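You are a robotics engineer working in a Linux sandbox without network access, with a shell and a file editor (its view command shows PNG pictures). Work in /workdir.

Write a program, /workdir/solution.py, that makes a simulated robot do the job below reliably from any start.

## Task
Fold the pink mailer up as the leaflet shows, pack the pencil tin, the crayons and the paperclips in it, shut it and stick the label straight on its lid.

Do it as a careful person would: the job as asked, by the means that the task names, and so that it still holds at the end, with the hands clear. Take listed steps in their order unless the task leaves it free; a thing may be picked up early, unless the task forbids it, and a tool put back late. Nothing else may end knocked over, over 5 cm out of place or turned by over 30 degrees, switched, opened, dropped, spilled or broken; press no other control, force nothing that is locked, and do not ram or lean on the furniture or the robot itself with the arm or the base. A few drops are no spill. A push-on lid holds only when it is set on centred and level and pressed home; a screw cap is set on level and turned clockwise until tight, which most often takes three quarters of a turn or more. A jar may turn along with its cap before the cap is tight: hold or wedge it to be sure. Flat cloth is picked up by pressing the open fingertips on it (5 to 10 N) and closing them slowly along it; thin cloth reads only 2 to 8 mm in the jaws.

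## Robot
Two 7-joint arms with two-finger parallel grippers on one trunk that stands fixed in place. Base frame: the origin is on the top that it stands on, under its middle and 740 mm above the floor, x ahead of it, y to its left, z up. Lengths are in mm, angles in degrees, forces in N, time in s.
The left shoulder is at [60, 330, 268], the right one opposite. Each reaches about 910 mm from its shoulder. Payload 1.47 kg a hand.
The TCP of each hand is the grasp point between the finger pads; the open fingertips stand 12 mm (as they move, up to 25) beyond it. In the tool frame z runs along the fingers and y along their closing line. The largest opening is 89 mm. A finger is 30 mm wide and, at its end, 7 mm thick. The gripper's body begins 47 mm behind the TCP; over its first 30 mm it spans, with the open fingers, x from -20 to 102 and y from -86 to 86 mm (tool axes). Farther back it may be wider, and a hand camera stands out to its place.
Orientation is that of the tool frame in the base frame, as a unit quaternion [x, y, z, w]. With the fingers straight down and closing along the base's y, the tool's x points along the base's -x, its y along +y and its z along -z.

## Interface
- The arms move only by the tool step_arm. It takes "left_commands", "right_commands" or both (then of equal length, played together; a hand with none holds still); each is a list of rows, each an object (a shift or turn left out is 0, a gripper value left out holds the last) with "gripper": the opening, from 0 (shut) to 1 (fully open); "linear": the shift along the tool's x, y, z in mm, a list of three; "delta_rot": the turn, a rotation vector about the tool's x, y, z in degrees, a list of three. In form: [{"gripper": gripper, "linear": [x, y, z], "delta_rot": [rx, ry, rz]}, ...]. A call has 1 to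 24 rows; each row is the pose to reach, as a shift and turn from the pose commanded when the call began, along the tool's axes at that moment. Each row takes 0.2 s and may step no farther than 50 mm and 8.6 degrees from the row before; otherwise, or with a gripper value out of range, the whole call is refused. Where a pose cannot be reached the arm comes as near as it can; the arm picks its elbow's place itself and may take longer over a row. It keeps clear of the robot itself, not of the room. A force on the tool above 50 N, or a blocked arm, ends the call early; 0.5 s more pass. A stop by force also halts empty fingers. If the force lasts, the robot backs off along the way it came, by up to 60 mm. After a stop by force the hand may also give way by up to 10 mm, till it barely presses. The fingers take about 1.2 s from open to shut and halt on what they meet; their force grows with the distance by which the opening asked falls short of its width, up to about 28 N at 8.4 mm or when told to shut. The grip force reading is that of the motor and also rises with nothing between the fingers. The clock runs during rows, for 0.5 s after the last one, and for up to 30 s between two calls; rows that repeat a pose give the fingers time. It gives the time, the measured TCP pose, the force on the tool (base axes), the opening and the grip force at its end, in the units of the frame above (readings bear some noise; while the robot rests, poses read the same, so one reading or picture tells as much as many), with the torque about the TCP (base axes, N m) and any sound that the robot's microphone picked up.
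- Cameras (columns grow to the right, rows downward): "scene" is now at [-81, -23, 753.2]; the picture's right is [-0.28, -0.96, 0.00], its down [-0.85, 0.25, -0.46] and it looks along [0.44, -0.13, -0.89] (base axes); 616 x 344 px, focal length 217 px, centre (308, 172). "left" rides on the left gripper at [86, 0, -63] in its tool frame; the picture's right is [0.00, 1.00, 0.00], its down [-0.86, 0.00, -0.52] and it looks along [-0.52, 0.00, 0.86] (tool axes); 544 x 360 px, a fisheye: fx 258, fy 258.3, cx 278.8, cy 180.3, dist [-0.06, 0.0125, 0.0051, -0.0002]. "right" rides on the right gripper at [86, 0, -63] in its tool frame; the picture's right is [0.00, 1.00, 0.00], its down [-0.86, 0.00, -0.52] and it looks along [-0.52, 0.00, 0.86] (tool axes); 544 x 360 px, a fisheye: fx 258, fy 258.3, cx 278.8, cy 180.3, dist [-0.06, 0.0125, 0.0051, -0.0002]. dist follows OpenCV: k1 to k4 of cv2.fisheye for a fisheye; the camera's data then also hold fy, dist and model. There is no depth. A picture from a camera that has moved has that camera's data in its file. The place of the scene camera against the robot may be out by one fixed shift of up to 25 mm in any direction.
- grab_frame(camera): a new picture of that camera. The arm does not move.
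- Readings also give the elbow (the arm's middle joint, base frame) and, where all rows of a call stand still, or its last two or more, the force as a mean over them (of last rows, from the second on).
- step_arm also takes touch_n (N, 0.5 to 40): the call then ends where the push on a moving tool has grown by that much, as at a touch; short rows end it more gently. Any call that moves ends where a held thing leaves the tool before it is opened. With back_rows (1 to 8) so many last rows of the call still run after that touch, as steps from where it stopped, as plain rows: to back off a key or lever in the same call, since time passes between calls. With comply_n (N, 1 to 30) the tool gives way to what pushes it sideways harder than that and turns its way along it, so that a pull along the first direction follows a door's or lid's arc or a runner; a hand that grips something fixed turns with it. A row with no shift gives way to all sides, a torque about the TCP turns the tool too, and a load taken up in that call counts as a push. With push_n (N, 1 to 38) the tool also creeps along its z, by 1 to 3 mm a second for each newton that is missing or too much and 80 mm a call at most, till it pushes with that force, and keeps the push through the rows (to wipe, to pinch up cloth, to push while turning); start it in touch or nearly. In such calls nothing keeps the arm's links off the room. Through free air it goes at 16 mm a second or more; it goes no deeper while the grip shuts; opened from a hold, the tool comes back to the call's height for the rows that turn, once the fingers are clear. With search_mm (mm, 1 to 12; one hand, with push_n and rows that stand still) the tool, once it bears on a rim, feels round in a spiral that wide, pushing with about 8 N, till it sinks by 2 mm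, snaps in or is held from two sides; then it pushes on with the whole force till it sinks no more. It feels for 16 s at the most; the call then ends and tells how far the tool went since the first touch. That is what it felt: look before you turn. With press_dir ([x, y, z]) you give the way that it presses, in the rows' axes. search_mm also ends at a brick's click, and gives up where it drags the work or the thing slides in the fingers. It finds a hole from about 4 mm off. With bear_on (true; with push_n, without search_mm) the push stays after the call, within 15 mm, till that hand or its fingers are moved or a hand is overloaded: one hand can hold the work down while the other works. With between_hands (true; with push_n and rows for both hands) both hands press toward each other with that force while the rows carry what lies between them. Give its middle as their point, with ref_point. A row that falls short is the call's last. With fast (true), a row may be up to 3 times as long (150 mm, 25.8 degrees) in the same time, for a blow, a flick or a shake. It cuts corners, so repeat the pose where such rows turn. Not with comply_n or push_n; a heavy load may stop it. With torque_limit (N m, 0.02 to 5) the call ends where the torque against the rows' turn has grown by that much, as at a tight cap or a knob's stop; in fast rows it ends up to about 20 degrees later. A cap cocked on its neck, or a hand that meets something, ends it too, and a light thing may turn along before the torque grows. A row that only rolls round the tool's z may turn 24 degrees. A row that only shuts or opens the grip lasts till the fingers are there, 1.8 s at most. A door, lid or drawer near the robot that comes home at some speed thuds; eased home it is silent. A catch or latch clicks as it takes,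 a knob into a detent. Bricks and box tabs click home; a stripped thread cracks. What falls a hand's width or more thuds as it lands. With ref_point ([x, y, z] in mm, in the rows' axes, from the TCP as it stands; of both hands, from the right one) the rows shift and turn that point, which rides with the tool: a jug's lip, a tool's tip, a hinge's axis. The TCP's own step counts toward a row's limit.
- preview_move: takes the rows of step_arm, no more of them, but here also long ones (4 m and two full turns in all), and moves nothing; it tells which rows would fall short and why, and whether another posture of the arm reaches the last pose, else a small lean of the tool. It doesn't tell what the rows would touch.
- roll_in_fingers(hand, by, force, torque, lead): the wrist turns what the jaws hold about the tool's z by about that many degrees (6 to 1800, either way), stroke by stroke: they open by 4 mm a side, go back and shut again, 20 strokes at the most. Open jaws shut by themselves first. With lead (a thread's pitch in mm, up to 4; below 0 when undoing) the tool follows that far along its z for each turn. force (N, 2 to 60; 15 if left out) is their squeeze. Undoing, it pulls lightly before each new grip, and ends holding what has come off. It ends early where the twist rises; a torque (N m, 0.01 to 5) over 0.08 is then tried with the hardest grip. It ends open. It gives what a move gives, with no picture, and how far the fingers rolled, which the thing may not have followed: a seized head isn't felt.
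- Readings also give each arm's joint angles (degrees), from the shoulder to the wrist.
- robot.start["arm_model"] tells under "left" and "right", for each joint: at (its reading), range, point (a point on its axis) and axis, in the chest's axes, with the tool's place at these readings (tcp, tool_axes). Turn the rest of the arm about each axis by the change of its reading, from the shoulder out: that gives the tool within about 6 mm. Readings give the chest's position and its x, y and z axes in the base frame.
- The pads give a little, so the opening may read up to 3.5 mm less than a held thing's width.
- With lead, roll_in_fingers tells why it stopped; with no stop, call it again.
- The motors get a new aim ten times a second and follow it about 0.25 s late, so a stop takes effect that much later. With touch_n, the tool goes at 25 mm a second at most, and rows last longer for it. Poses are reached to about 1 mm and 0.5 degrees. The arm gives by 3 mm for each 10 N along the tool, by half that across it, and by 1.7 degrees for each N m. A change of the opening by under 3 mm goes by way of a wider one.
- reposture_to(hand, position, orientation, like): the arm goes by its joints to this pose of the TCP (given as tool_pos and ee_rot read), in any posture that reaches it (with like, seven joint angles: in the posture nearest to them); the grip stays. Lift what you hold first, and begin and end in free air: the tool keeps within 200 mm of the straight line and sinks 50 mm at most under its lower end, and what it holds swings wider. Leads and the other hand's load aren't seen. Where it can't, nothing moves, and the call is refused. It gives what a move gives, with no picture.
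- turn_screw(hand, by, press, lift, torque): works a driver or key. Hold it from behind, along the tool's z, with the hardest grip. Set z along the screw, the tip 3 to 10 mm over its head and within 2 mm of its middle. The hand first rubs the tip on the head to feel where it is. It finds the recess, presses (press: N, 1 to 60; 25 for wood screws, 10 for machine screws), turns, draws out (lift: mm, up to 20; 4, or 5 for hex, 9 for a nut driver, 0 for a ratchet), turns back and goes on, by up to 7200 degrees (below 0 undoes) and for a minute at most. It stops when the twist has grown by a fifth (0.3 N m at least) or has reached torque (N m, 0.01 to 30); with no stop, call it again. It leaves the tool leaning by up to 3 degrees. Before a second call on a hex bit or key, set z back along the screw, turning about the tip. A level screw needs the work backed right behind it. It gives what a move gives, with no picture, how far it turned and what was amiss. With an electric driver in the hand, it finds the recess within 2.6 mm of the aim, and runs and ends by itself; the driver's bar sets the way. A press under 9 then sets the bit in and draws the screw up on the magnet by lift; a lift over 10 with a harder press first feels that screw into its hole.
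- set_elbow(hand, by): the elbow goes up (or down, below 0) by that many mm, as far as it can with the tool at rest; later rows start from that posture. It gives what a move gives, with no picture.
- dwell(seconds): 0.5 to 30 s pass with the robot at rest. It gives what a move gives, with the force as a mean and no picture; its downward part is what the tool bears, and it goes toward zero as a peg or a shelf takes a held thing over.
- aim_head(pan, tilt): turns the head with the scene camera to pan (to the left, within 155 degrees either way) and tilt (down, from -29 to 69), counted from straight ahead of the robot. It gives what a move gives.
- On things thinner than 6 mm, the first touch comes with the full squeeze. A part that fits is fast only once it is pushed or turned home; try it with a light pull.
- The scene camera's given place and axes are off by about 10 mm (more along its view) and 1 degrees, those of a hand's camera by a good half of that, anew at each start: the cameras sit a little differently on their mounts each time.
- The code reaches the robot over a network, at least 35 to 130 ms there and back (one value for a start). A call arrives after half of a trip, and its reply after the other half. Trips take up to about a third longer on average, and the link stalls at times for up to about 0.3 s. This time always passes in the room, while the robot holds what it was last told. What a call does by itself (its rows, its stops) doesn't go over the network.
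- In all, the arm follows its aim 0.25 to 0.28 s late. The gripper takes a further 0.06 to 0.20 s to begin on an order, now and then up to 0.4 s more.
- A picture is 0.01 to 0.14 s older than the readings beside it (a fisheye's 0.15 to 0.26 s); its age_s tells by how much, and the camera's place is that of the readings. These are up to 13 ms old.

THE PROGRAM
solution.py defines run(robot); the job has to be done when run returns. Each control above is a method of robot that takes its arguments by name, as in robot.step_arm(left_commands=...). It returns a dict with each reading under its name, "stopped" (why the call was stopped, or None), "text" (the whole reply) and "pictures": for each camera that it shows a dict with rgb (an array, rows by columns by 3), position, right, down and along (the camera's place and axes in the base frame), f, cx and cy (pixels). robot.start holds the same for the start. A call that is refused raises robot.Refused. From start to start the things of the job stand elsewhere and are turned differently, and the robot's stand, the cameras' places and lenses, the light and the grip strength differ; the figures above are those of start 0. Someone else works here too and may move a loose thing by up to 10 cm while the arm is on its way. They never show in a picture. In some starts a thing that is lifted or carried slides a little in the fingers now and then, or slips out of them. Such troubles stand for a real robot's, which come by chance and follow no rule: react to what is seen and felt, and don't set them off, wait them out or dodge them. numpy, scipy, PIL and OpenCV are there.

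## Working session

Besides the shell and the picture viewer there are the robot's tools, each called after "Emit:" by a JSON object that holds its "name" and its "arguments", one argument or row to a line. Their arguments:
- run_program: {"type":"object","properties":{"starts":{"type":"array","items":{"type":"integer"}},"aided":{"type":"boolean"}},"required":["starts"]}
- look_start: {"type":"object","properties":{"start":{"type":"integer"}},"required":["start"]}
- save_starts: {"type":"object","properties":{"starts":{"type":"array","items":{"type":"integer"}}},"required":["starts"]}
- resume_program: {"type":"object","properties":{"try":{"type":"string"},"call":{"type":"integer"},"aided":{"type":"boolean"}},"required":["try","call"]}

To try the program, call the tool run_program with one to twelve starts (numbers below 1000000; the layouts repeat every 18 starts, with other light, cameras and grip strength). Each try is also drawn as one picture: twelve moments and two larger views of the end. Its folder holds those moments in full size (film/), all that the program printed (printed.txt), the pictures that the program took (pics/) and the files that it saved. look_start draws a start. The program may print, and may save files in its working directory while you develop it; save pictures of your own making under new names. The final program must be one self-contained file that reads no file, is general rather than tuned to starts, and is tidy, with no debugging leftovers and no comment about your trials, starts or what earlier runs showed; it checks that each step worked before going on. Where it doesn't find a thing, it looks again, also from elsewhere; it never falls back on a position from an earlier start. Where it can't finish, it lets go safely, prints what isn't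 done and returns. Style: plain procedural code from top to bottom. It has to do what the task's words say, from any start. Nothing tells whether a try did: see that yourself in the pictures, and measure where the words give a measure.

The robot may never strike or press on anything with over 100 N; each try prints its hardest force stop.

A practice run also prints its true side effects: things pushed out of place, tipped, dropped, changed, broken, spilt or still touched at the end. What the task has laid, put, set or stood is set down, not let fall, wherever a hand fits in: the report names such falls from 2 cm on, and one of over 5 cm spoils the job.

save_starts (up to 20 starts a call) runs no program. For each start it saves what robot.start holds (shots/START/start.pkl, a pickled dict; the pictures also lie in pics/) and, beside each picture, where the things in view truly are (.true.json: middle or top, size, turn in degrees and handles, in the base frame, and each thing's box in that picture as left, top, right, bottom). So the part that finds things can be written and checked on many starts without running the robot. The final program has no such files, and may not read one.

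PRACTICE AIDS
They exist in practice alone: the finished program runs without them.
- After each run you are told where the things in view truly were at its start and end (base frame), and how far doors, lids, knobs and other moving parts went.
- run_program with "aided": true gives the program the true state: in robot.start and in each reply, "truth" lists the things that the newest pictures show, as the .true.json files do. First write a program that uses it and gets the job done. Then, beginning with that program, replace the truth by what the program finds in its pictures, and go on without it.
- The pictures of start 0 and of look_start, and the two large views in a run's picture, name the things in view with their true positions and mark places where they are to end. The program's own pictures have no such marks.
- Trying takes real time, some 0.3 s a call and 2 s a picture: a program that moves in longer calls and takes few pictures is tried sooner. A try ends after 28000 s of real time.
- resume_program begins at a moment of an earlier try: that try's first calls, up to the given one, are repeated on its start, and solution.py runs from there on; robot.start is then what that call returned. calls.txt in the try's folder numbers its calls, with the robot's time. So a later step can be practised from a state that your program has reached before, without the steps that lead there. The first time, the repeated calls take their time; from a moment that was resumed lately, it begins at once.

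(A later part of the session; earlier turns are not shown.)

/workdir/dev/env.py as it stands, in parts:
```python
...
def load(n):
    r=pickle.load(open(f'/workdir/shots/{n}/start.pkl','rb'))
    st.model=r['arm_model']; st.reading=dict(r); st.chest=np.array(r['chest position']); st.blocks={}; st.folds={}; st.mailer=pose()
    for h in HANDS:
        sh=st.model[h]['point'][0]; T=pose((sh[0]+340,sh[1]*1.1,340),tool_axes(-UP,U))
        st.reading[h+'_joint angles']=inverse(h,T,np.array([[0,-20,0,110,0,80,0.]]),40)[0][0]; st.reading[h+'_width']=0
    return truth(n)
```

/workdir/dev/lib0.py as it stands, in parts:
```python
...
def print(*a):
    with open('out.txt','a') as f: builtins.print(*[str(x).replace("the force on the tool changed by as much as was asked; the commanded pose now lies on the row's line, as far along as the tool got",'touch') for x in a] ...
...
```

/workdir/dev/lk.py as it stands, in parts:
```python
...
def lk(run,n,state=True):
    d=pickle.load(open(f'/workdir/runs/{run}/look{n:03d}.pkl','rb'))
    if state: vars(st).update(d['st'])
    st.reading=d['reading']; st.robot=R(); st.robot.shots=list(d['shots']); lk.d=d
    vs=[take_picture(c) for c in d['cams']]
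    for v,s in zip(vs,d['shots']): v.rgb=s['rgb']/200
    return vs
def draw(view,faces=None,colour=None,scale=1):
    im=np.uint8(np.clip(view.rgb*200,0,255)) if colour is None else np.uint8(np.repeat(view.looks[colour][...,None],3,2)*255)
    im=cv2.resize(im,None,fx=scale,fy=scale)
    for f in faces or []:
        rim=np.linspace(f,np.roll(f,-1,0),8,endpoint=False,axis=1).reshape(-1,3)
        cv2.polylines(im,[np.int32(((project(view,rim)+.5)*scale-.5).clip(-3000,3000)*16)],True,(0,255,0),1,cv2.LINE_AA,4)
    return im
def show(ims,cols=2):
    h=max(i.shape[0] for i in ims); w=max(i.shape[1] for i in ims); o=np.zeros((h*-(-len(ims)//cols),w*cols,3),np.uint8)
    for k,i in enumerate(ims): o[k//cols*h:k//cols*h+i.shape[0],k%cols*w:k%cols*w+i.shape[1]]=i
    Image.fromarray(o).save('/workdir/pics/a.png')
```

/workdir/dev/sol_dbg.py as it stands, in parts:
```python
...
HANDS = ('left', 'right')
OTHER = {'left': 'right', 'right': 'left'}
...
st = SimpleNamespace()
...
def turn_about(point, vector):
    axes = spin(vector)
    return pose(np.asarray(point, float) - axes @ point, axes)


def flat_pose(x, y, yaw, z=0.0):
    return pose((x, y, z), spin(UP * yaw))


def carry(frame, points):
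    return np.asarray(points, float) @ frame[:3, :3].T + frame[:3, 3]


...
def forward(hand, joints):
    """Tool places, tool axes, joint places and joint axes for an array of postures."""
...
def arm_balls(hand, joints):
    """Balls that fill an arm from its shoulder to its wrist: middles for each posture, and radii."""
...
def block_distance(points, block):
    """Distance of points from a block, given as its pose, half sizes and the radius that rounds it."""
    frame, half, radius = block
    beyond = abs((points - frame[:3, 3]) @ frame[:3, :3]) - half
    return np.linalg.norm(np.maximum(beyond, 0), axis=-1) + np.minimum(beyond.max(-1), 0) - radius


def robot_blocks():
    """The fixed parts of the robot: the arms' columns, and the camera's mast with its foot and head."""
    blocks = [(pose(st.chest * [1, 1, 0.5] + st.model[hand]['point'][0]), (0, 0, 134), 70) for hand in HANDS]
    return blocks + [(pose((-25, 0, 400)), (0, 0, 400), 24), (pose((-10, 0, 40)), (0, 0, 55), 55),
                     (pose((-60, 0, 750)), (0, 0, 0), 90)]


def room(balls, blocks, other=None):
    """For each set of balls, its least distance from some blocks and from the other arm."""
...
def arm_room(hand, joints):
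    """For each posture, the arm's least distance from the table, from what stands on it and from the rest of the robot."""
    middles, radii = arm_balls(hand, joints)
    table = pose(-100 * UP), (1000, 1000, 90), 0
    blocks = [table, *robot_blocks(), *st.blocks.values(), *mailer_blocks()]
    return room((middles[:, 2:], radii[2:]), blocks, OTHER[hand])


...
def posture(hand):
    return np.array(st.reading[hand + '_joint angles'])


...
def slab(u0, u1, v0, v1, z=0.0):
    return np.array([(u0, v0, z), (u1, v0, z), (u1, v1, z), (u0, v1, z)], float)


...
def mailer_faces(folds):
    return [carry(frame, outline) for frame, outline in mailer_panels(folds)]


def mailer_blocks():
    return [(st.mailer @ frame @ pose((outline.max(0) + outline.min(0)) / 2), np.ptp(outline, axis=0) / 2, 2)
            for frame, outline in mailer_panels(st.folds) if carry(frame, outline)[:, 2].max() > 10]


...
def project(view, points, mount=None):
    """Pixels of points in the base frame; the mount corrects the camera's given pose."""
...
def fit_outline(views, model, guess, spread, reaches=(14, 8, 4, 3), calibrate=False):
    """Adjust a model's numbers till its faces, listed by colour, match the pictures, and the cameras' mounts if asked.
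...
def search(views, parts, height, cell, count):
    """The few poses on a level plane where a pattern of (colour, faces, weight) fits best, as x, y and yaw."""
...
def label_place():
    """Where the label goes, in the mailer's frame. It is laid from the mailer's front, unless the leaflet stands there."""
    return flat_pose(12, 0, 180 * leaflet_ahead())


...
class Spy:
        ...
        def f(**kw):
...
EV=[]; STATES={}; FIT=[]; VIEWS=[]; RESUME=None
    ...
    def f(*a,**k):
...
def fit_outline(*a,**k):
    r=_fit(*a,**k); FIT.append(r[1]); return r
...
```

```bash
cd /workdir && grep -H "leant" runs/0[6-9]*/out.txt | cut -c1-140 | head -20; for d in runs/07[6-9]* runs/088* runs/092*; do [ -f $d/out.txt ] && echo $d $(grep -E "see_label" $d/out.txt | sed -E 's/.*see_label (.*\]|.*None).*/\1/'); done | grep q | cut -c6-120; python - <<'E'
import sys; sys.path.insert(0,'dev')
from lk import *
ims=[]
vs=lk('092_start189',338); ims+=[draw(vs[1])]
vs=lk('092_start177',655)
def model(numbers):
    frame = st.mailer @ label_place() @ flat_pose(*numbers[:3], 143) @ turn_about(-17 * V, -U * numbers[3])
    return {'white': [carry(frame, slab(-50, 50, -50, 50))]}
n,s=fit_outline(vs, model, (0, 7, 0, 50), (15, 15, 10, 11), (24, 14, 8, 4, 3)); print(n,s,lk.d['truth']['label'])
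ims+=[draw(v,model(n)['white']) for v in vs]+[draw(v,None,'white') for v in vs]
show(ims,3)
E
```

```text
runs/060_start13/out.txt:  #49 EXTRA {'the left wrist leant on something, up to 10 N': ''}
runs/062_start45/out.txt:  #304 EXTRA {'the left wrist leant on something, up to 7 N': ''}
runs/062_start45/out.txt:  #305 EXTRA {'left hand out of reach, approached as far as the arm can': "row 1 (row 1: the arm can't take that po
runs/062_start49/out.txt:  #74 EXTRA {'the left wrist leant on something, up to 17 N': ''}
runs/062_start52/out.txt:  #259 EXTRA {'the right wrist leant on something, up to 12 N': ''}
runs/062_start52/out.txt:  #260 EXTRA {'the right wrist leant on something, up to 56 N': '', 'hardest press of base, trunk or arm so far': '
runs/062_start52/out.txt:  #261 EXTRA {'the right wrist leant on something, up to 69 N': '', 'hardest press of base, trunk or arm so far': '
runs/062_start52/out.txt:  #262 EXTRA {'the right wrist leant on something, up to 50 N': '', 'hardest press of base, trunk or arm so far': '
runs/062_start52/out.txt:  #263 EXTRA {'the right wrist leant on something, up to 54 N': '', 'hardest press of base, trunk or arm so far': '
runs/062_start52/out.txt:  #264 EXTRA {'the right wrist leant on something, up to 46 N': '', 'hardest press of base, trunk or arm so far': '
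runs/062_start52/out.txt:  #265 EXTRA {'the right wrist leant on something, up to 15 N': '', 'hardest press of base, trunk or arm so far': '
runs/062_start52/out.txt:  #289 EXTRA {'the right wrist leant on something, up to 4 N': '', 'hardest press of base, trunk or arm so far': '6
runs/062_start52/out.txt:  #291 EXTRA {'the right wrist leant on something, up to 4 N': '', 'hardest press of base, trunk or arm so far': '6
runs/062_start52/out.txt:  #292 EXTRA {'the right wrist leant on something, up to 5 N': '', 'hardest press of base, trunk or arm so far': '6
runs/062_start52/out.txt:  #299 EXTRA {'the left wrist leant on something, up to 9 N': '', 'hardest press of base, trunk or arm so far': '66
runs/065_start81/out.txt:  #326 EXTRA {'the left forearm leant on something, up to 10 N': ''}
runs/065_start81/out.txt:  #327 EXTRA {'the left forearm leant on something, up to 52 N': '', 'hardest press of base, trunk or arm so far': 
runs/065_start81/out.txt:  #328 EXTRA {'the left forearm leant on something, up to 7 N': '', 'hardest press of base, trunk or arm so far': '
runs/065_start81/out.txt:  #329 EXTRA {'the left forearm leant on something, up to 5 N': '', 'hardest press of base, trunk or arm so far': '
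runs/065_start81/out.txt:  #330 EXTRA {'the left forearm leant on something, up to 5 N': '', 'hardest press of base, trunk or arm so far': '
076_start105 1 q0.77 [-0. 7.3 5.3] 1 q1.00 [1.2 1.4 0.7]
076_start15 1 q0.76 [-1.9 9.1 4.1] 1 q1.00 [-0.7 3.6 -0.3]
076_start69 1 q0.76 [-1.4 10.3 5. ] 1 q1.00 [1.7 3.8 0.5]
088_start133 -1 q0.72 [-1.2 10.3 2.8] -1 q1.00 [-0.8 1.1 -0.5]
088_start134 -1 q0.89 [-1.6 12.5 3.2] -1 q1.00 [ 1.3 4. -0.4]
088_start135 -1 q0.83 [ 0.5 11.5 4. ] -1 q1.00 [0.7 1.5 0.5]
088_start136 -1 q0.71 [-2.1 12. 2.1] -1 q1.00 [-0.4 2.2 -0.9]
088_start137 -1 q0.83 [-0.7 11.7 3.1] -1 q1.00 [ 0.2 2.4 -0.9]
088_start138 -1 q0.84 [-1.3 11.1 2.9] -1 q1.00 [-1. 2.9 -0.6]
088_start139 -1 q0.83 [ 0.1 11.5 2.6] -1 q1.00 [ 1.1 2.8 -0.7]
088_start140 -1 q0.90 [-0.3 13.6 2.9] -1 q1.00 [ 1.2 2.5 -0. ]
088_start141 1 q0.73 [-0.1 8.5 4.4] 1 q1.00 [ 0.1 2.6 -0. ]
088_start142 -1 q0.91 [-1.6 13.8 3.6] -1 q1.00 [ 0. 3.5 -0. ]
088_start148 -1 q0.82 [-1.4 14. 2.6] -1 q1.00 [-1.2 3.4 -1.2]
092_start153 -1 q0.84 [ 1.6 12.7 3.1] -1 q1.00 [ 1.9 2.4 -0.6]
092_start161 -1 q0.84 [-1.8 12.1 3.1] -1 q1.00 [-1.4 1.2 -0.9]
092_start162 -1 q0.91 [-1. 11.6 3.6] -1 q1.00 [1.2 4. 0.6]
092_start163 -1 q0.85 [-0.1 11.7 3.5] -1 q1.00 [3.1 1.9 0.2]
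092_start164 -1 q0.92 [-1.3 13. 3.8] -1 q0.97 [2.1 2.7 1. ]
092_start165 -1 q0.85 [-1.5 9.9 4.1] -1 q1.00 [-1. 1.1 -0. ]
092_start166 -1 q0.85 [-1.3 12.9 3.1] -1 q1.00 [-0.9 3.1 -0.6]
092_start171 -1 q0.79 [ 2.7 10.4 3. ] -1 q1.00 [ 2.4 1.8 -0.4]
092_start177 1 q0.39 [-3.7 29.9 5.4] 1 q0.74 [ 0.2 -12.8 1. ]
092_start189 -1 q0.75 [-0.5 -2.1 -5.4] -1 q1.00 [0.5 2.2 0.2]
[-3.72514145 29.93523039  5.42366569 70.71279324] 0.3875 {'name': 'label', 'centre': [326.0, 63.0, 127.0], 'size': [100.0, 100.0, 0.0], 'yaw': -78.0, 'tilt': 50, 'foot_top_z': [85.0, 168.0], 't': 1232.0}
```

View /workdir/pics/a.png

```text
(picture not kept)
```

```bash
cd /workdir && sed -n 103,228p dev/core.py; sed -n 40,62p dev/see.py; sed -n 138,212p dev/see.py
```

```text
# ---------------------------------------------------------------- the arms' postures

def forward(hand, joints):
    """Tool places, tool axes, joint places and joint axes for an array of postures."""
    model = st.model[hand]
    axes = np.tile(np.eye(3), (len(joints), 1, 1))
    shift = np.tile(st.chest, (len(joints), 1))
    points, directions = [], []
    for i, (point, axis) in enumerate(zip(np.array(model['point']), map(unit, model['axis']))):
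        points.append(axes @ point + shift)
        directions.append(axes @ axis)
        cross = np.cross(np.eye(3), axis)
        angle = (joints[:, i] - model['at'][i])[:, None, None]
        axes = axes @ (np.eye(3) + sin(angle) * cross + (1 - cos(angle)) * (cross @ cross))
        shift = points[-1] - axes @ point
    return (axes @ model['tcp'] + shift, axes @ np.transpose(model['tool_axes']),
            np.stack(points, 1), np.stack(directions, 1))


def inverse(hand, target, seeds, rounds):
    """The postures near the seeds that reach a pose, and by how much each one misses it."""
    low, high = np.transpose(st.model[hand]['range'])
    joints = np.array(seeds, float)
    for _ in range(rounds):
        place, axes, points, directions = forward(hand, joints)
        twist = np.radians(spin_of(target[:3, :3] @ axes.transpose(0, 2, 1)))
        error = np.hstack([(target[:3, 3] - place) / 300, twist])
        rates = np.concatenate([np.cross(directions, place[:, None] - points) / 300, directions], 2)
        gram = rates.transpose(0, 2, 1) @ rates + 1e-3 * np.eye(6)
        step = np.degrees(rates @ np.linalg.solve(gram, error[..., None]))[..., 0]
        step /= np.maximum(1, abs(step).max(1, keepdims=True) / 20)
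        joints = np.clip(joints + step, low + 3, high - 3)
    return joints, 300 * np.linalg.norm(error, axis=1)


def arm_balls(hand, joints):
    """Balls that fill an arm from its shoulder to its wrist: middles for each posture, and radii."""
    _, axes, points, directions = forward(hand, joints)
    shoulder, upper, elbow, wrist, flange = (points[:, i] for i in (1, 2, 3, 4, 6))
    fore = directions[:, 4] * np.sign(np.sum(directions[:, 4] * (wrist - elbow), 1, keepdims=True))
    balls = [(shoulder + (upper - shoulder) * part, 65) for part in (0.35, 0.7)] + [(elbow, 70)]
    balls += [(wrist - fore * back, 50) for back in (240, 160, 80, 0)]
    balls += [(flange - axes[:, :, 2] * back, 48) for back in (95, 35)]
    return np.stack([ball[0] for ball in balls], 1), np.array([ball[1] for ball in balls])


def hand_balls(frames, opening):
    """Balls that fill a gripper with its camera and fingers: middles for each pose, and radii."""
    half, tip = opening / 2, tip_reach(min(opening, OPEN))
    balls = np.array([(0, 0, -120, 54), (90, 0, -80, 25)] + [
        (x, side * y, z, radius) for side in (1, -1) for x, y, z, radius in (
            (0, 18, -75, 38), (0, 30 + 0.8 * half, -55, 20), (0, half + 12, tip - 46, 19),
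            (7, half + 6, tip - 24, 13), (-7, half + 6, tip - 24, 13), (8, half + 3, tip - 7, 9), (-8, half + 3, tip - 7, 9))])
    return np.array([carry(frame, balls[:, :3]) for frame in frames]), balls[:, 3]


def limb_balls(hand, joints):
    """Both of these together, for the gripper's present opening."""
    arm = arm_balls(hand, joints)
    gripper = hand_balls([pose(*stop) for stop in zip(*forward(hand, joints)[:2])], width(hand))
    return np.concatenate([arm[0], gripper[0]], 1), np.concatenate([arm[1], gripper[1]])


def block_distance(points, block):
    """Distance of points from a block, given as its pose, half sizes and the radius that rounds it."""
    frame, half, radius = block
    beyond = abs((points - frame[:3, 3]) @ frame[:3, :3]) - half
    return np.linalg.norm(np.maximum(beyond, 0), axis=-1) + np.minimum(beyond.max(-1), 0) - radius


def robot_blocks():
    """The fixed parts of the robot: the arms' columns, and the camera's mast with its foot and head."""
    blocks = [(pose(st.chest * [1, 1, 0.5] + st.model[hand]['point'][0]), (0, 0, 134), 70) for hand in HANDS]
    return blocks + [(pose((-25, 0, 400)), (0, 0, 400), 24), (pose((-10, 0, 40)), (0, 0, 55), 55),
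                     (pose((-60, 0, 750)), (0, 0, 0), 90)]


def room(balls, blocks, other=None):
    """For each set of balls, its least distance from some blocks and from the other arm."""
    middles, radii = balls
    gaps = np.min([block_distance(middles, block) for block in blocks], axis=0)
    if other:
        others, sizes = limb_balls(other, posture(other)[None])
        gaps = np.minimum(gaps, (np.linalg.norm(middles[:, :, None] - others[0], axis=-1) - sizes).min(-1))
    return (gaps - radii).min(1)


def arm_room(hand, joints):
    """For each posture, the arm's least distance from the table, from what stands on it and from the rest of the robot."""
    middles, radii = arm_balls(hand, joints)
    table = pose(-100 * UP), (1000, 1000, 90), 0
    blocks = [table, *robot_blocks(), *st.blocks.values(), *mailer_blocks()]
    return room((middles[:, 2:], radii[2:]), blocks, OTHER[hand])


def hand_room(path, blocks):
    return min(room(hand_balls([target], opening), blocks)[0] for target, opening in path)


def rate_postures(hand, path, inertia=0.04):
    """Postures for the first pose of a path, best first, each with the least margin that it keeps along the path."""
    first = path[0][0]
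    model = st.model[hand]
    low, high = np.transpose(model['range'])
    swing = model['axis'][0][2] * heading(first[:3, 3] - 247 * first[:3, 2] - model['point'][0])
    joints = np.array([[swing - elbow, -10, elbow, 125, roll, bend, twist]
                       for elbow in (0, -35, 35, -70, 70)
                       for roll, bend in ((0, 60), (-80, 50), (80, 50), (-80, -40), (80, -40), (0, -30))
                       for twist in (-110, 0, 110)] + [posture(hand)])
    starts, margin = None, np.inf
    for target, _ in path:
        before = joints
        joints, miss = inverse(hand, target, joints, 30 if starts is None else 12)
        if starts is None:
            starts = before = joints
        margin = np.minimum.reduce([
            np.broadcast_to(margin, miss.shape), 60 - 30 * miss, 130 - abs(joints - before).max(1),
            2 * np.minimum(joints - low, high - joints).min(1) - 6, 2 * abs(joints[:, 5]) + 5,
            arm_room(hand, joints) + 15])
    margin = np.minimum(margin, 45) - (starts[:, 5] < 0) * np.interp(abs(starts[:, 4]), (60, 120), (8, 20))
    cost = (0.15 * abs(starts[:, 2]) + 0.2 * np.maximum(abs(starts[:, 1]) - 40, 0)
            + inertia * abs(starts - posture(hand)).max(1) - margin)
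    order = np.argsort(cost)
    return starts[order], margin[order]


    return [(frame, np.insert(outline[:, :2], 2, 1.5, axis=1)) for frame, outline in panels]


def mailer_faces(folds):
    return [carry(frame, outline) for frame, outline in mailer_panels(folds)]


def mailer_blocks():
    return [(st.mailer @ frame @ pose((outline.max(0) + outline.min(0)) / 2), np.ptp(outline, axis=0) / 2, 2)
            for frame, outline in mailer_panels(st.folds) if carry(frame, outline)[:, 2].max() > 10]


# ---------------------------------------------------------------- seeing

def robot_balls():
    """Balls that fill the whole robot as it stands, as rows of middle and radius."""
    balls = [(-25, 0, z, 28) for z in range(60, 700, 25)] + [(-10, 0, 50, 62)]
    for hand in HANDS:
        middles, radii = limb_balls(hand, posture(hand)[None])
        balls += list(np.column_stack([middles[0], radii + 3]))
        balls += [(*st.model[hand]['point'][0][:2], z, 62) for z in range(30, 300, 60)]
    return np.array(balls)



def outline_marks(view, faces):
    """Marks on the silhouette of some faces: weights on all the corners, pixels, and outward steps in the picture.

    A step is one pixel, or about a millimetre where the camera is close.
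    """
    corners = np.vstack(faces)
    weights = np.split(np.eye(len(corners)), np.cumsum([len(face) for face in faces])[:-1])
    marks, ways = [], []
    for face in weights:
        for a, b in zip(face, np.roll(face, -1, axis=0)):
            count = int(np.linalg.norm((b - a) @ corners) / 5)
            marks += list(np.linspace(a, b, count + 2)[1:-1])
            ways += [unit((b - a) @ corners)] * count
    points = marks @ corners
    pixels = project(view, points)
    steps = (project(view, points + ways) - pixels)[:, ::-1] * (1, -1)
    size = np.maximum(1, 300 / np.linalg.norm(points - view.frame[:3, 3], axis=1))
    steps *= (size / (np.linalg.norm(steps, axis=1) + 1e-9))[:, None]
    cover = np.float32(silhouette(view, faces))
    outward = sum(-np.sign(far) * map_coordinates(cover, (pixels + far * steps).T[::-1], order=0, mode='nearest')
                  for far in (-4, -2, 2, 4)) / 2
    keep = (abs(outward) == 1) & (size < 4) & ~hidden(view, points)
    return np.array(marks)[keep], pixels[keep], steps[keep] * outward[keep, None]


def find_edges(view, colour, faces, reach):
    """Where the colour really ends, within some steps of each mark on the silhouette."""
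    marks, pixels, steps = outline_marks(view, faces)
    counts = np.arange(-reach - 3, reach + 3.1, 0.5)
    profiles = sample(view, colour, pixels[:, None] + counts[:, None] * steps[:, None])
    seen = ~np.isnan(profiles).any(1)
    windows = np.lib.stride_tricks.sliding_window_view(np.nan_to_num(profiles), 13, axis=1)
    drops = windows[..., :6].mean(2) - windows[..., 7:].mean(2)
    best = np.argmax(drops - 0.2 * abs(counts[6:-6]) / reach, axis=1)
    window = windows[np.arange(len(best)), best]
    inside, outside = window[:, :3].max(1), window[:, -3:].min(1)
    found = seen & (inside - outside > 0.45)
    share = np.clip((window[found] - outside[found, None]) / (inside - outside)[found, None], 0, 1)
    offsets = counts[best[found] + 6] + (share.sum(1) - 6.5) / 2
    return SimpleNamespace(view=view, colour=colour, marks=marks[found], seen=seen.sum(),
                           pixels=pixels[found] + offsets[:, None] * steps[found],
                           normals=steps[found] / np.sum(steps[found] ** 2, axis=1, keepdims=True))


def fit_outline(views, model, guess, spread, reaches=(14, 8, 4, 3), calibrate=False):
    """Adjust a model's numbers till its faces, listed by colour, match the pictures, and the cameras' mounts if asked.

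    Gives the numbers and the share of the silhouette in view that was found where the model has it.
    """
    count = len(guess)
    cameras = sorted({view.camera for view in views}) if calibrate else []
    numbers = np.concatenate([guess] + [st.mounts[camera] for camera in cameras])
    prior = np.concatenate([guess, np.zeros(6 * len(cameras))])
    spread = np.concatenate([spread] + [np.repeat((15, 1) if camera == 'scene' else (5, 0.5), 3) for camera in cameras])

    def misses(numbers):
        mounts = dict(st.mounts, **dict(zip(cameras, numbers[count:].reshape(-1, 6))))
        corners = {colour: np.vstack(faces) for colour, faces in model(numbers[:count]).items()}
        return np.concatenate([
            np.sum((project(edge.view, edge.marks @ corners[edge.colour], mounts[edge.view.camera]) - edge.pixels)
                   * edge.normals, axis=1) for edge in edges])

    def costs(numbers):
        miss = misses(numbers) / softness
        return np.concatenate([np.sign(miss) * np.sqrt(np.log1p(miss ** 2)) * softness, 2 * (numbers - prior) / spread])

    for reach in reaches:
        edges = [find_edges(view, *part, reach) for part in model(numbers[:count]).items() for view in views]
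        softness = reach / 4
        numbers = least_squares(costs, numbers, x_scale=spread, max_nfev=12).x
        st.mounts.update(zip(cameras, numbers[count:].reshape(-1, 6)))
    return numbers[:count], np.sum(abs(misses(numbers)) < 1.5) / max(sum(edge.seen for edge in edges), 20)
```

```bash
cd /workdir && grep -l "leant" runs/0[6-9]*/out.txt | tr '\n' ' '; for f in $(grep -l leant runs/0[7-9]*/out.txt); do echo $f $(grep -m1 leant $f | cut -c1-80); done; cat > dev/t9.py <<'E'
import sys,glob,pickle; sys.path.insert(0,'dev')
from lk import *
def gaps(run,n):
    d='runs/'+run; L={l[0]:l for l in pickle.load(open(d+'/log.pkl','rb'))}; EV,ST=pickle.load(open(d+'/ev.pkl','rb'))
    vars(st).update(pickle.loads(ST[max(k for k in ST if k<=n)])); st.reading=L[n][3]
    m,r=arm_balls('left',posture('left')[None]); g=np.min([block_distance(m[0],b) for b in mailer_blocks()],0)-r
    print(run,n,posture('left').round(),'gaps',g.round(),'folds',{k:round(v) for k,v in st.folds.items() if isinstance(k,str)}); print(m[0].round().astype(int).tolist())
    top=np.vstack(mailer_faces(st.folds)); print('top',carry(st.mailer,top[top[:,2]>250]).round().tolist())
gaps('092_start189',339); gaps('092_start189',340)
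E
python dev/t9.py; python dev/lg.py 092_start189 347 358 j; grep -h "plan_grasp penci" runs/092_start153/out.txt runs/092_start171/out.txt
```

```text
runs/060_start13/out.txt runs/062_start45/out.txt runs/062_start49/out.txt runs/062_start52/out.txt runs/065_start81/out.txt runs/072_start27/out.txt runs/074_start1/out.txt runs/088_start135/out.txt runs/092_start189/out.txt runs/072_start27/out.txt #331 EXTRA {'the left forearm leant on something, up to 4 N': ''}
runs/074_start1/out.txt #44 EXTRA {'right hand out of reach, approached as far as the arm can': "row 3
runs/088_start135/out.txt #335 EXTRA {'the left forearm leant on something, up to 14 N': ''}
runs/092_start189/out.txt #339 EXTRA {'the left forearm leant on something, up to 9 N': ''}
092_start189 339 [  46.   63.   53.   68.  -44.   65. -146.] gaps [109.  66.  51.  75. 100. 138. 181. 253. 242.] folds {'front': 91, 'back': 87, 'lid': 4}
[[124, 264, 314], [187, 198, 361], [222, 103, 372], [265, -17, 387], [256, -92, 360], [246, -167, 334], [236, -242, 308], [229, -318, 313], [224, -323, 253]]
top [[284.0, 208.0, 257.0], [285.0, 197.0, 271.0], [297.0, 34.0, 271.0], [298.0, 23.0, 257.0]]
092_start189 340 [  49.   62.   45.   68.  -39.   61. -148.] gaps [113.  76.  59.  79. 102. 134. 175. 248. 241.] folds {'front': 91, 'back': 87, 'lid': 4}
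[[119, 261, 316], [178, 193, 365], [212, 97, 374], [254, -24, 385], [248, -97, 354], [241, -171, 322], [235, -244, 290], [230, -319, 296], [226, -325, 237]]
top [[284.0, 208.0, 257.0], [285.0, 197.0, 271.0], [297.0, 34.0, 271.0], [298.0, 23.0, 257.0]]
347 repo 634 L tip[-439.4,100.9,88.7] w66 F[0.5,-0.4,-0.2] [59,63,26,43,-17,80,-75]    
348 repo 636 L tip[-451.2,171.8,119.0] w66 F[0.0,-0.7,-0.4] [74,52,0,54,7,74,11]    
349 step 637 L tip[-451.1,171.7,119.2] w66 F[-0.0,-0.2,-0.3] [74,52,1,54,7,74,11]    
350 dwel 638     
353 step 641 L tip[-453.7,180.4,48.6] w66 F[-0.9,-0.9,-0.2] [75,56,1,58,7,66,11]    
354 step 643 L tip[-452.8,186.6,8.8] w66 F[-0.6,0.4,-0.5] [75,59,1,60,7,61,11] touch_n   
355 step 645 L tip[-452.8,187.0,6.1] w51 F[-0.0,-0.1,0.3] [75,59,1,60,7,61,11]    
356 step 647 L tip[-451.4,172.0,115.5] w51 F[-0.0,-0.2,-1.1] [73,53,2,54,6,74,11]    
357 repo 649 L tip[-237.0,57.1,323.5] w51 F[0.4,-0.2,-1.2] [95,2,-27,99,-18,75,3]    
358 repo 651 L tip[-8.2,-9.7,153.1] w51 F[-0.0,0.8,-1.5] [114,-32,-73,132,-28,69,-28]    
#334 611s plan_grasp penci left lean2 66 s25 d(-1,1,0.3)  
#335 598s plan_grasp penci left lean2 66 s25 d(1,0,0.3)  
```

```bash
cd /workdir && cat > dev/t9.py <<'E'
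import sys,glob,pickle; sys.path.insert(0,'dev')
from lk import *
def gaps(run,n):
    d='runs/'+run; L={l[0]:l for l in pickle.load(open(d+'/log.pkl','rb'))}; EV,ST=pickle.load(open(d+'/ev.pkl','rb'))
    vars(st).update(pickle.loads(ST[max(k for k in ST if k<=n)])); st.reading=L[n][3]
    _,_,p,dr=forward('left',posture('left')[None]); e,ax=p[0,3],dr[0,3]; fore=dr[0,4]*np.sign(dr[0,4]@(p[0,4]-e)); up=np.cross(ax,fore)
    t=[x for x in L[n][3].get('truth',[]) if x['name'].endswith('tuck flap')]
    edge=carry(st.mailer,np.linspace((-85,64,271),(85,64,271),8))-e
    print(run,n,[k for k in L[n][3] if 'leant' in k],t and (t[0]['centre'],t[0]['now']),'wrist',((p[0,4]-e)@np.array([ax,fore,up]).T).round()); print('  ',(edge@np.array([ax,fore,up]).T).round().astype(int).tolist())
for a in (('092_start189',335),('092_start189',339),('092_start189',340),('088_start135',335),('072_start27',331),('065_start81',327)): gaps(*a)
vs=lk('092_start189',338); im=draw(vs[1],scale=2)
for h in HANDS:
    _,_,p,dr=forward(h,posture(h)[None])
    for k in (-100,-50,0,50,100):
        q=project(vs[1],(p[0,3]+k*dr[0,3])[None])[0]*2; cv2.circle(im,tuple(np.int32(q)),4,(255,0,0) if k>0 else (0,0,255),-1)
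    m,r=arm_balls(h,posture(h)[None])
    for c,rr in zip(m[0],r): cv2.circle(im,tuple(np.int32(project(vs[1],c[None])[0]*2)),int(rr*434/((c-vs[1].frame[:3,3])@vs[1].frame[:3,2])),(0,160,0),1)
show([im],1)
E
python dev/t9.py
```

```text
092_start189 335 [] [] wrist [  0. 343. -77.]
   [[138, 98, 11], [139, 74, 17], [140, 51, 23], [141, 27, 29], [142, 4, 36], [143, -19, 42], [144, -43, 48], [144, -66, 54]]
092_start189 339 ['the left forearm leant on something, up to 9 N'] [] wrist [  0. 343. -77.]
   [[112, 92, -14], [115, 69, -5], [118, 47, 4], [120, 24, 13], [123, 2, 21], [126, -21, 30], [129, -43, 39], [131, -66, 48]]
092_start189 340 ['the left forearm leant on something, up to 56 N'] [] wrist [  0. 343. -77.]
   [[116, 94, -10], [119, 72, 0], [123, 50, 9], [126, 28, 19], [130, 6, 28], [134, -16, 38], [137, -38, 47], [141, -60, 57]]
088_start135 335 ['the left forearm leant on something, up to 14 N'] [] wrist [  0. 342. -77.]
   [[113, 91, -16], [116, 68, -7], [118, 46, 1], [121, 23, 10], [124, 0, 19], [126, -22, 27], [129, -45, 36], [132, -67, 44]]
072_start27 331 ['the left forearm leant on something, up to 4 N'] [] wrist [  0. 343. -77.]
   [[113, 90, -14], [115, 68, -5], [118, 46, 4], [121, 23, 13], [123, 1, 22], [126, -22, 31], [129, -44, 40], [131, -67, 49]]
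065_start81 327 ['the left forearm leant on something, up to 52 N'] [] wrist [ -0. 342. -78.]
   [[104, 84, -21], [107, 61, -12], [111, 39, -3], [114, 17, 6], [118, -5, 15], [121, -28, 24], [124, -50, 33], [128, -72, 42]]
```

View /workdir/pics/a.png

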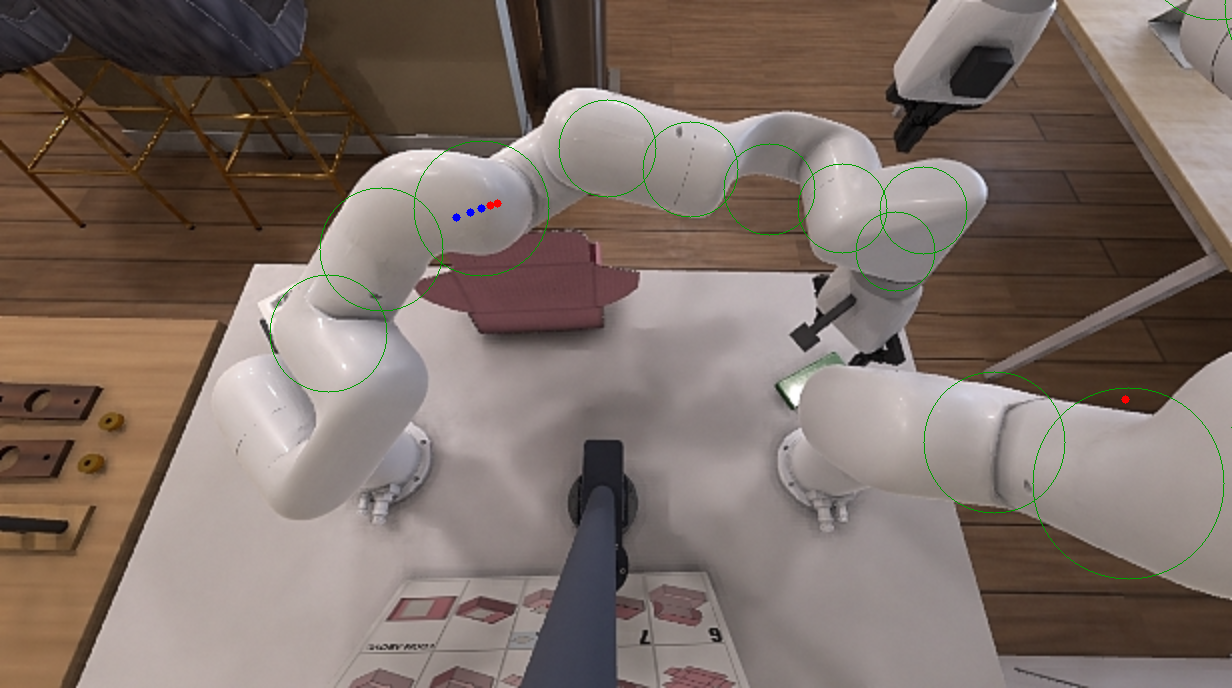

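```bash
cd /workdir && cat > dev/t9.py <<'E'
import sys,glob,pickle; sys.path.insert(0,'dev')
from lk import *
for d in sorted(glob.glob('runs/088_*')+glob.glob('runs/092_*')):
    L=pickle.load(open(d+'/log.pkl','rb')); EV,ST=pickle.load(open(d+'/ev.pkl','rb')); out={}
    for n,name,kw,r in L:
        ks=[k for k in ST if k<=n]
        if n<30 or name not in('step_arm','reposture_to'): continue
        vars(st).update(pickle.loads(ST[max(ks)])); st.reading=r
        h=kw.get('hand') or ('left' if 'left_commands' in kw else 'right'); q=posture(h)[None]
        _,_,p,dr=forward(h,q); e,ax=p[0,3],dr[0,3]; fore=dr[0,4]*np.sign(dr[0,4]@(p[0,4]-e))
        b=((e+75*ax+30*fore)[None,None],52)
        g=room(b,[*robot_blocks(),*st.blocks.values(),*mailer_blocks()])[0]; g2=room(b,robot_blocks(),OTHER[h])[0]
        tag=[e['tag'] for e in EV if e['n']<=n][-1][:16]
        if min(g,g2)<min(35,arm_room(h,q)[0]): out[tag]=min(out.get(tag,(99,)),(round(min(g,g2)),n,'arm' if g2<g else ''))
    print(d[5:],out)
E
python dev/t9.py; cat > dev/t10.py <<'E'
import sys,glob,re; sys.path.insert(0,'dev')
from lk import *
for d in sorted(glob.glob('runs/076_*')+glob.glob('runs/088_start14*')+glob.glob('runs/092_*')):
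    m=re.search(r'#(\d+) \d+s see_label',open(d+'/out.txt').read())
    if not m: continue
    vs=lk(d[5:],int(m[1])); row=[]
    for off in ((0,0,0),(0,12,0),(0,-12,0),(10,0,8),(-10,0,-8)):
        def model(numbers):
            frame = st.mailer @ label_place() @ flat_pose(*(numbers[:3]+np.array(off)), 143) @ turn_about(-17 * V, -U * numbers[3])
            return {'white': [carry(frame, slab(-50, 50, -50, 50))]}
        fits=[fit_outline(vs, model, (0, v, 0, 50), (15, 15, 10, sp), re_) for v,sp,re_ in ((7,11,(24,14,8,4,3)),(-5,3,(14,8,4,3)),(7,3,(14,8,4,3)),(19,3,(14,8,4,3)))]
        a=fits[0]; b=max(fits[1:],key=lambda f:f[1])
        row.append('%.2f %2.0f|%.2f %2.0f'%(a[1],a[0][1]+off[1],b[1],b[0][1]+off[1]))
    print(d[5:].ljust(13),'  '.join(row))
E
python dev/t10.py
```

```text
088_start132 {'see_mailer -1 q0': (-12, 115, '')}
088_start133 {'see_mailer -1 q0': (24, 133, ''), 'see_label -1 q0.': (-12, 533, '')}
088_start134 {}
088_start135 {'plan_grasp crayo': (17, 31, ''), 'spot crayo ok q0': (21, 36, ''), 'plan_grasp penci': (8, 343, ''), 'spot penci ok q0': (-15, 336, '')}
088_start136 {'see_mailer -1 q0': (-12, 140, '')}
088_start137 {'see_mailer -1 q0': (-14, 114, '')}
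088_start138 {'see_mailer -1 q0': (-12, 116, ''), 'see_label -1 q0.': (-12, 518, '')}
088_start139 {'see_mailer -1 q0': (-13, 144, ''), 'see_label -1 q0.': (-12, 528, '')}
088_start140 {}
088_start141 {'see_mailer -1 q0': (13, 276, '')}
088_start142 {}
088_start148 {'see_mailer -1 q0': (-11, 141, '')}
092_start153 {'plan_grasp crayo': (17, 31, ''), 'spot crayo ok q0': (20, 36, ''), 'plan_grasp penci': (35, 338, ''), 'spot penci ok q0': (-6, 344, '')}
092_start161 {'see_mailer -1 q0': (-8, 109, ''), 'see_label -1 q0.': (-12, 505, '')}
092_start162 {}
092_start163 {}
092_start164 {}
092_start165 {'see_mailer -1 q0': (-12, 111, ''), 'see_label -1 q0.': (-6, 512, '')}
092_start166 {'see_mailer -1 q0': (-13, 144, ''), 'see_label -1 q0.': (-12, 504, '')}
092_start171 {'plan_grasp crayo': (18, 32, ''), 'spot crayo ok q0': (22, 36, ''), 'see_mailer -1 q0': (25, 137, '')}
092_start177 {'see_mailer -1 q0': (12, 267, '')}
092_start189 {'plan_grasp crayo': (17, 31, ''), 'spot crayo ok q0': (21, 36, ''), 'plan_grasp penci': (8, 347, ''), 'spot penci ok q0': (-9, 339, ''), 'see_label -1 q0.': (-12, 539, '')}
076_start105  0.77  7|0.76  8  0.42 32|0.75  9  0.75  7|0.76  8  0.74  7|0.75  8  0.76  7|0.77  9
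076_start15   0.76  9|0.73 11  0.38 30|0.72 11  0.76  9|0.74 11  0.76  9|0.74 11  0.46 34|0.74 11
076_start69   0.76 10|0.75 12  0.59 14|0.74 12  0.76 10|0.75 12  0.75 10|0.75 12  0.60 13|0.75 12
088_start140  0.90 14|0.92 13  0.92 14|0.92 14  0.92 14|0.92 14  0.89 14|0.90 13  0.89 14|0.92 14
088_start141  0.73  8|0.73 10  0.71  9|0.73 10  0.70  8|0.73 10  0.71  8|0.72 10  0.38 32|0.73 10
088_start142  0.91 14|0.93 14  0.91 14|0.91 14  0.91 14|0.91 14  0.91 14|0.92 14  0.89 14|0.91 14
088_start148  0.82 14|0.82 14  0.82 14|0.82 14  0.82 14|0.82 14  0.81 14|0.82 14  0.84 14|0.85 14
092_start153  0.84 13|0.86 13  0.83 13|0.86 13  0.83 13|0.86 13  0.83 13|0.84 13  0.86 13|0.86 13
092_start161  0.84 12|0.84 12  0.83 12|0.84 12  0.84 12|0.86 12  0.83 12|0.83 12  0.76 12|0.84 12
092_start162  0.91 12|0.91 12  0.91 12|0.91 12  0.89 12|0.91 12  0.88 12|0.91 12  0.91 12|0.89 12
092_start163  0.85 12|0.87 12  0.86 12|0.87 12  0.85 12|0.87 12  0.87 12|0.87 12  0.88 12|0.88 12
092_start164  0.92 13|0.93 13  0.91 13|0.93 13  0.92 13|0.92 13  0.93 13|0.93 13  0.91 13|0.92 13
092_start165  0.85 10|0.88 10  0.85 10|0.88 10  0.85 10|0.88 10  0.85 10|0.85 10  0.88 10|0.88 10
092_start166  0.85 13|0.88 13  0.85 13|0.87 13  0.81 13|0.85 13  0.80 13|0.80 13  0.86 13|0.86 13
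092_start171  0.79 10|0.79 10  0.79 10|0.79 11  0.79 10|0.81 10  0.83 10|0.85 11  0.73 10|0.73 10
092_start177  0.39 30|0.78 11  0.49 34|0.78 11  0.78  9|0.78 11  0.78  9|0.78 11  0.42 34|0.78 11
092_start189  0.75 -2|0.38  7  0.75 -2|0.38  8  0.75 -2|0.50 -4  0.75 -2|0.38  7  0.75 -2|0.36  7
```

```bash
cd /workdir && sed -i 's/g=room(b,\[\*robot_blocks(),\*st.blocks.values(),\*mailer_blocks()\])\[0\]; g2=room(b,robot_blocks(),OTHER\[h\])\[0\]/g=room(b,[*st.blocks.values(),*mailer_blocks()])[0]; g2=99/' dev/t9.py && python dev/t9.py | grep -v "{}"; sed -i 's/for v,sp,re_ in .*/for v in (7,-5,19) for sp in (11,) for re_ in ((24,14,8,4,3),(8,4,3))]/; s/b=max(fits\[1:\]/b=max(fits/' dev/t10.py && python dev/t10.py | grep -E "076|141|177|189|161|171"; grep -n "arm_room\|arm_balls" dev/core.py dev/see.py dev/job.py; cat f
```

```text
088_start135 {'plan_grasp penci': (8, 343, ''), 'spot penci ok q0': (-15, 336, '')}
092_start153 {'plan_grasp penci': (35, 338, ''), 'spot penci ok q0': (-6, 344, '')}
092_start189 {'plan_grasp penci': (8, 347, ''), 'spot penci ok q0': (-9, 339, '')}
076_start105  0.77  7|0.77  7  0.42 32|0.76  7  0.75  7|0.76  7  0.74  7|0.77  7  0.76  7|0.76  7
076_start15   0.76  9|0.76  9  0.38 30|0.76  9  0.76  9|0.76  9  0.76  9|0.76  9  0.46 34|0.76  9
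076_start69   0.76 10|0.77 10  0.59 14|0.77 10  0.76 10|0.76 10  0.75 10|0.77 10  0.60 13|0.77 11
088_start141  0.73  8|0.73  8  0.71  9|0.72  9  0.70  8|0.70  9  0.71  8|0.72  8  0.38 32|0.72  8
092_start161  0.84 12|0.85 12  0.83 12|0.84 12  0.84 12|0.86 12  0.83 12|0.83 12  0.76 12|0.84 12
092_start171  0.79 10|0.80 10  0.79 10|0.81 10  0.79 10|0.81 10  0.83 10|0.85 11  0.73 10|0.74 10
092_start177  0.39 30|0.78  9  0.49 34|0.78 10  0.78  9|0.78  9  0.78  9|0.78 10  0.42 34|0.78 10
092_start189  0.75 -2|0.75 -2  0.75 -2|0.75 -2  0.75 -2|0.75 -2  0.75 -2|0.77 -2  0.75 -2|0.75 -2
dev/core.py:138:def arm_balls(hand, joints):
dev/core.py:161:    arm = arm_balls(hand, joints)
dev/core.py:190:def arm_room(hand, joints):
dev/core.py:192:    middles, radii = arm_balls(hand, joints)
dev/core.py:221:            arm_room(hand, joints) + 15])
dev/core.py:379:            arm_room(hand, track), room(hand_balls(map(pose, places, axes), width(hand)), blocks, OTHER[hand]),
#!/bin/bash
cd /workdir; echo "$@" | tr ' ' '\n' | OMP_NUM_THREADS=1 OPENBLAS_NUM_THREADS=1 xargs -P2 -n1 python dev/fake.py 2>&1 | sort -n | sed -E 's/ (miss|robot|arm)@break_long[^ ]*//g; s/ box@lower_lid[^ ]*//; s/plan_peeling \([^)]*\)//; s/ real .*//'
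```

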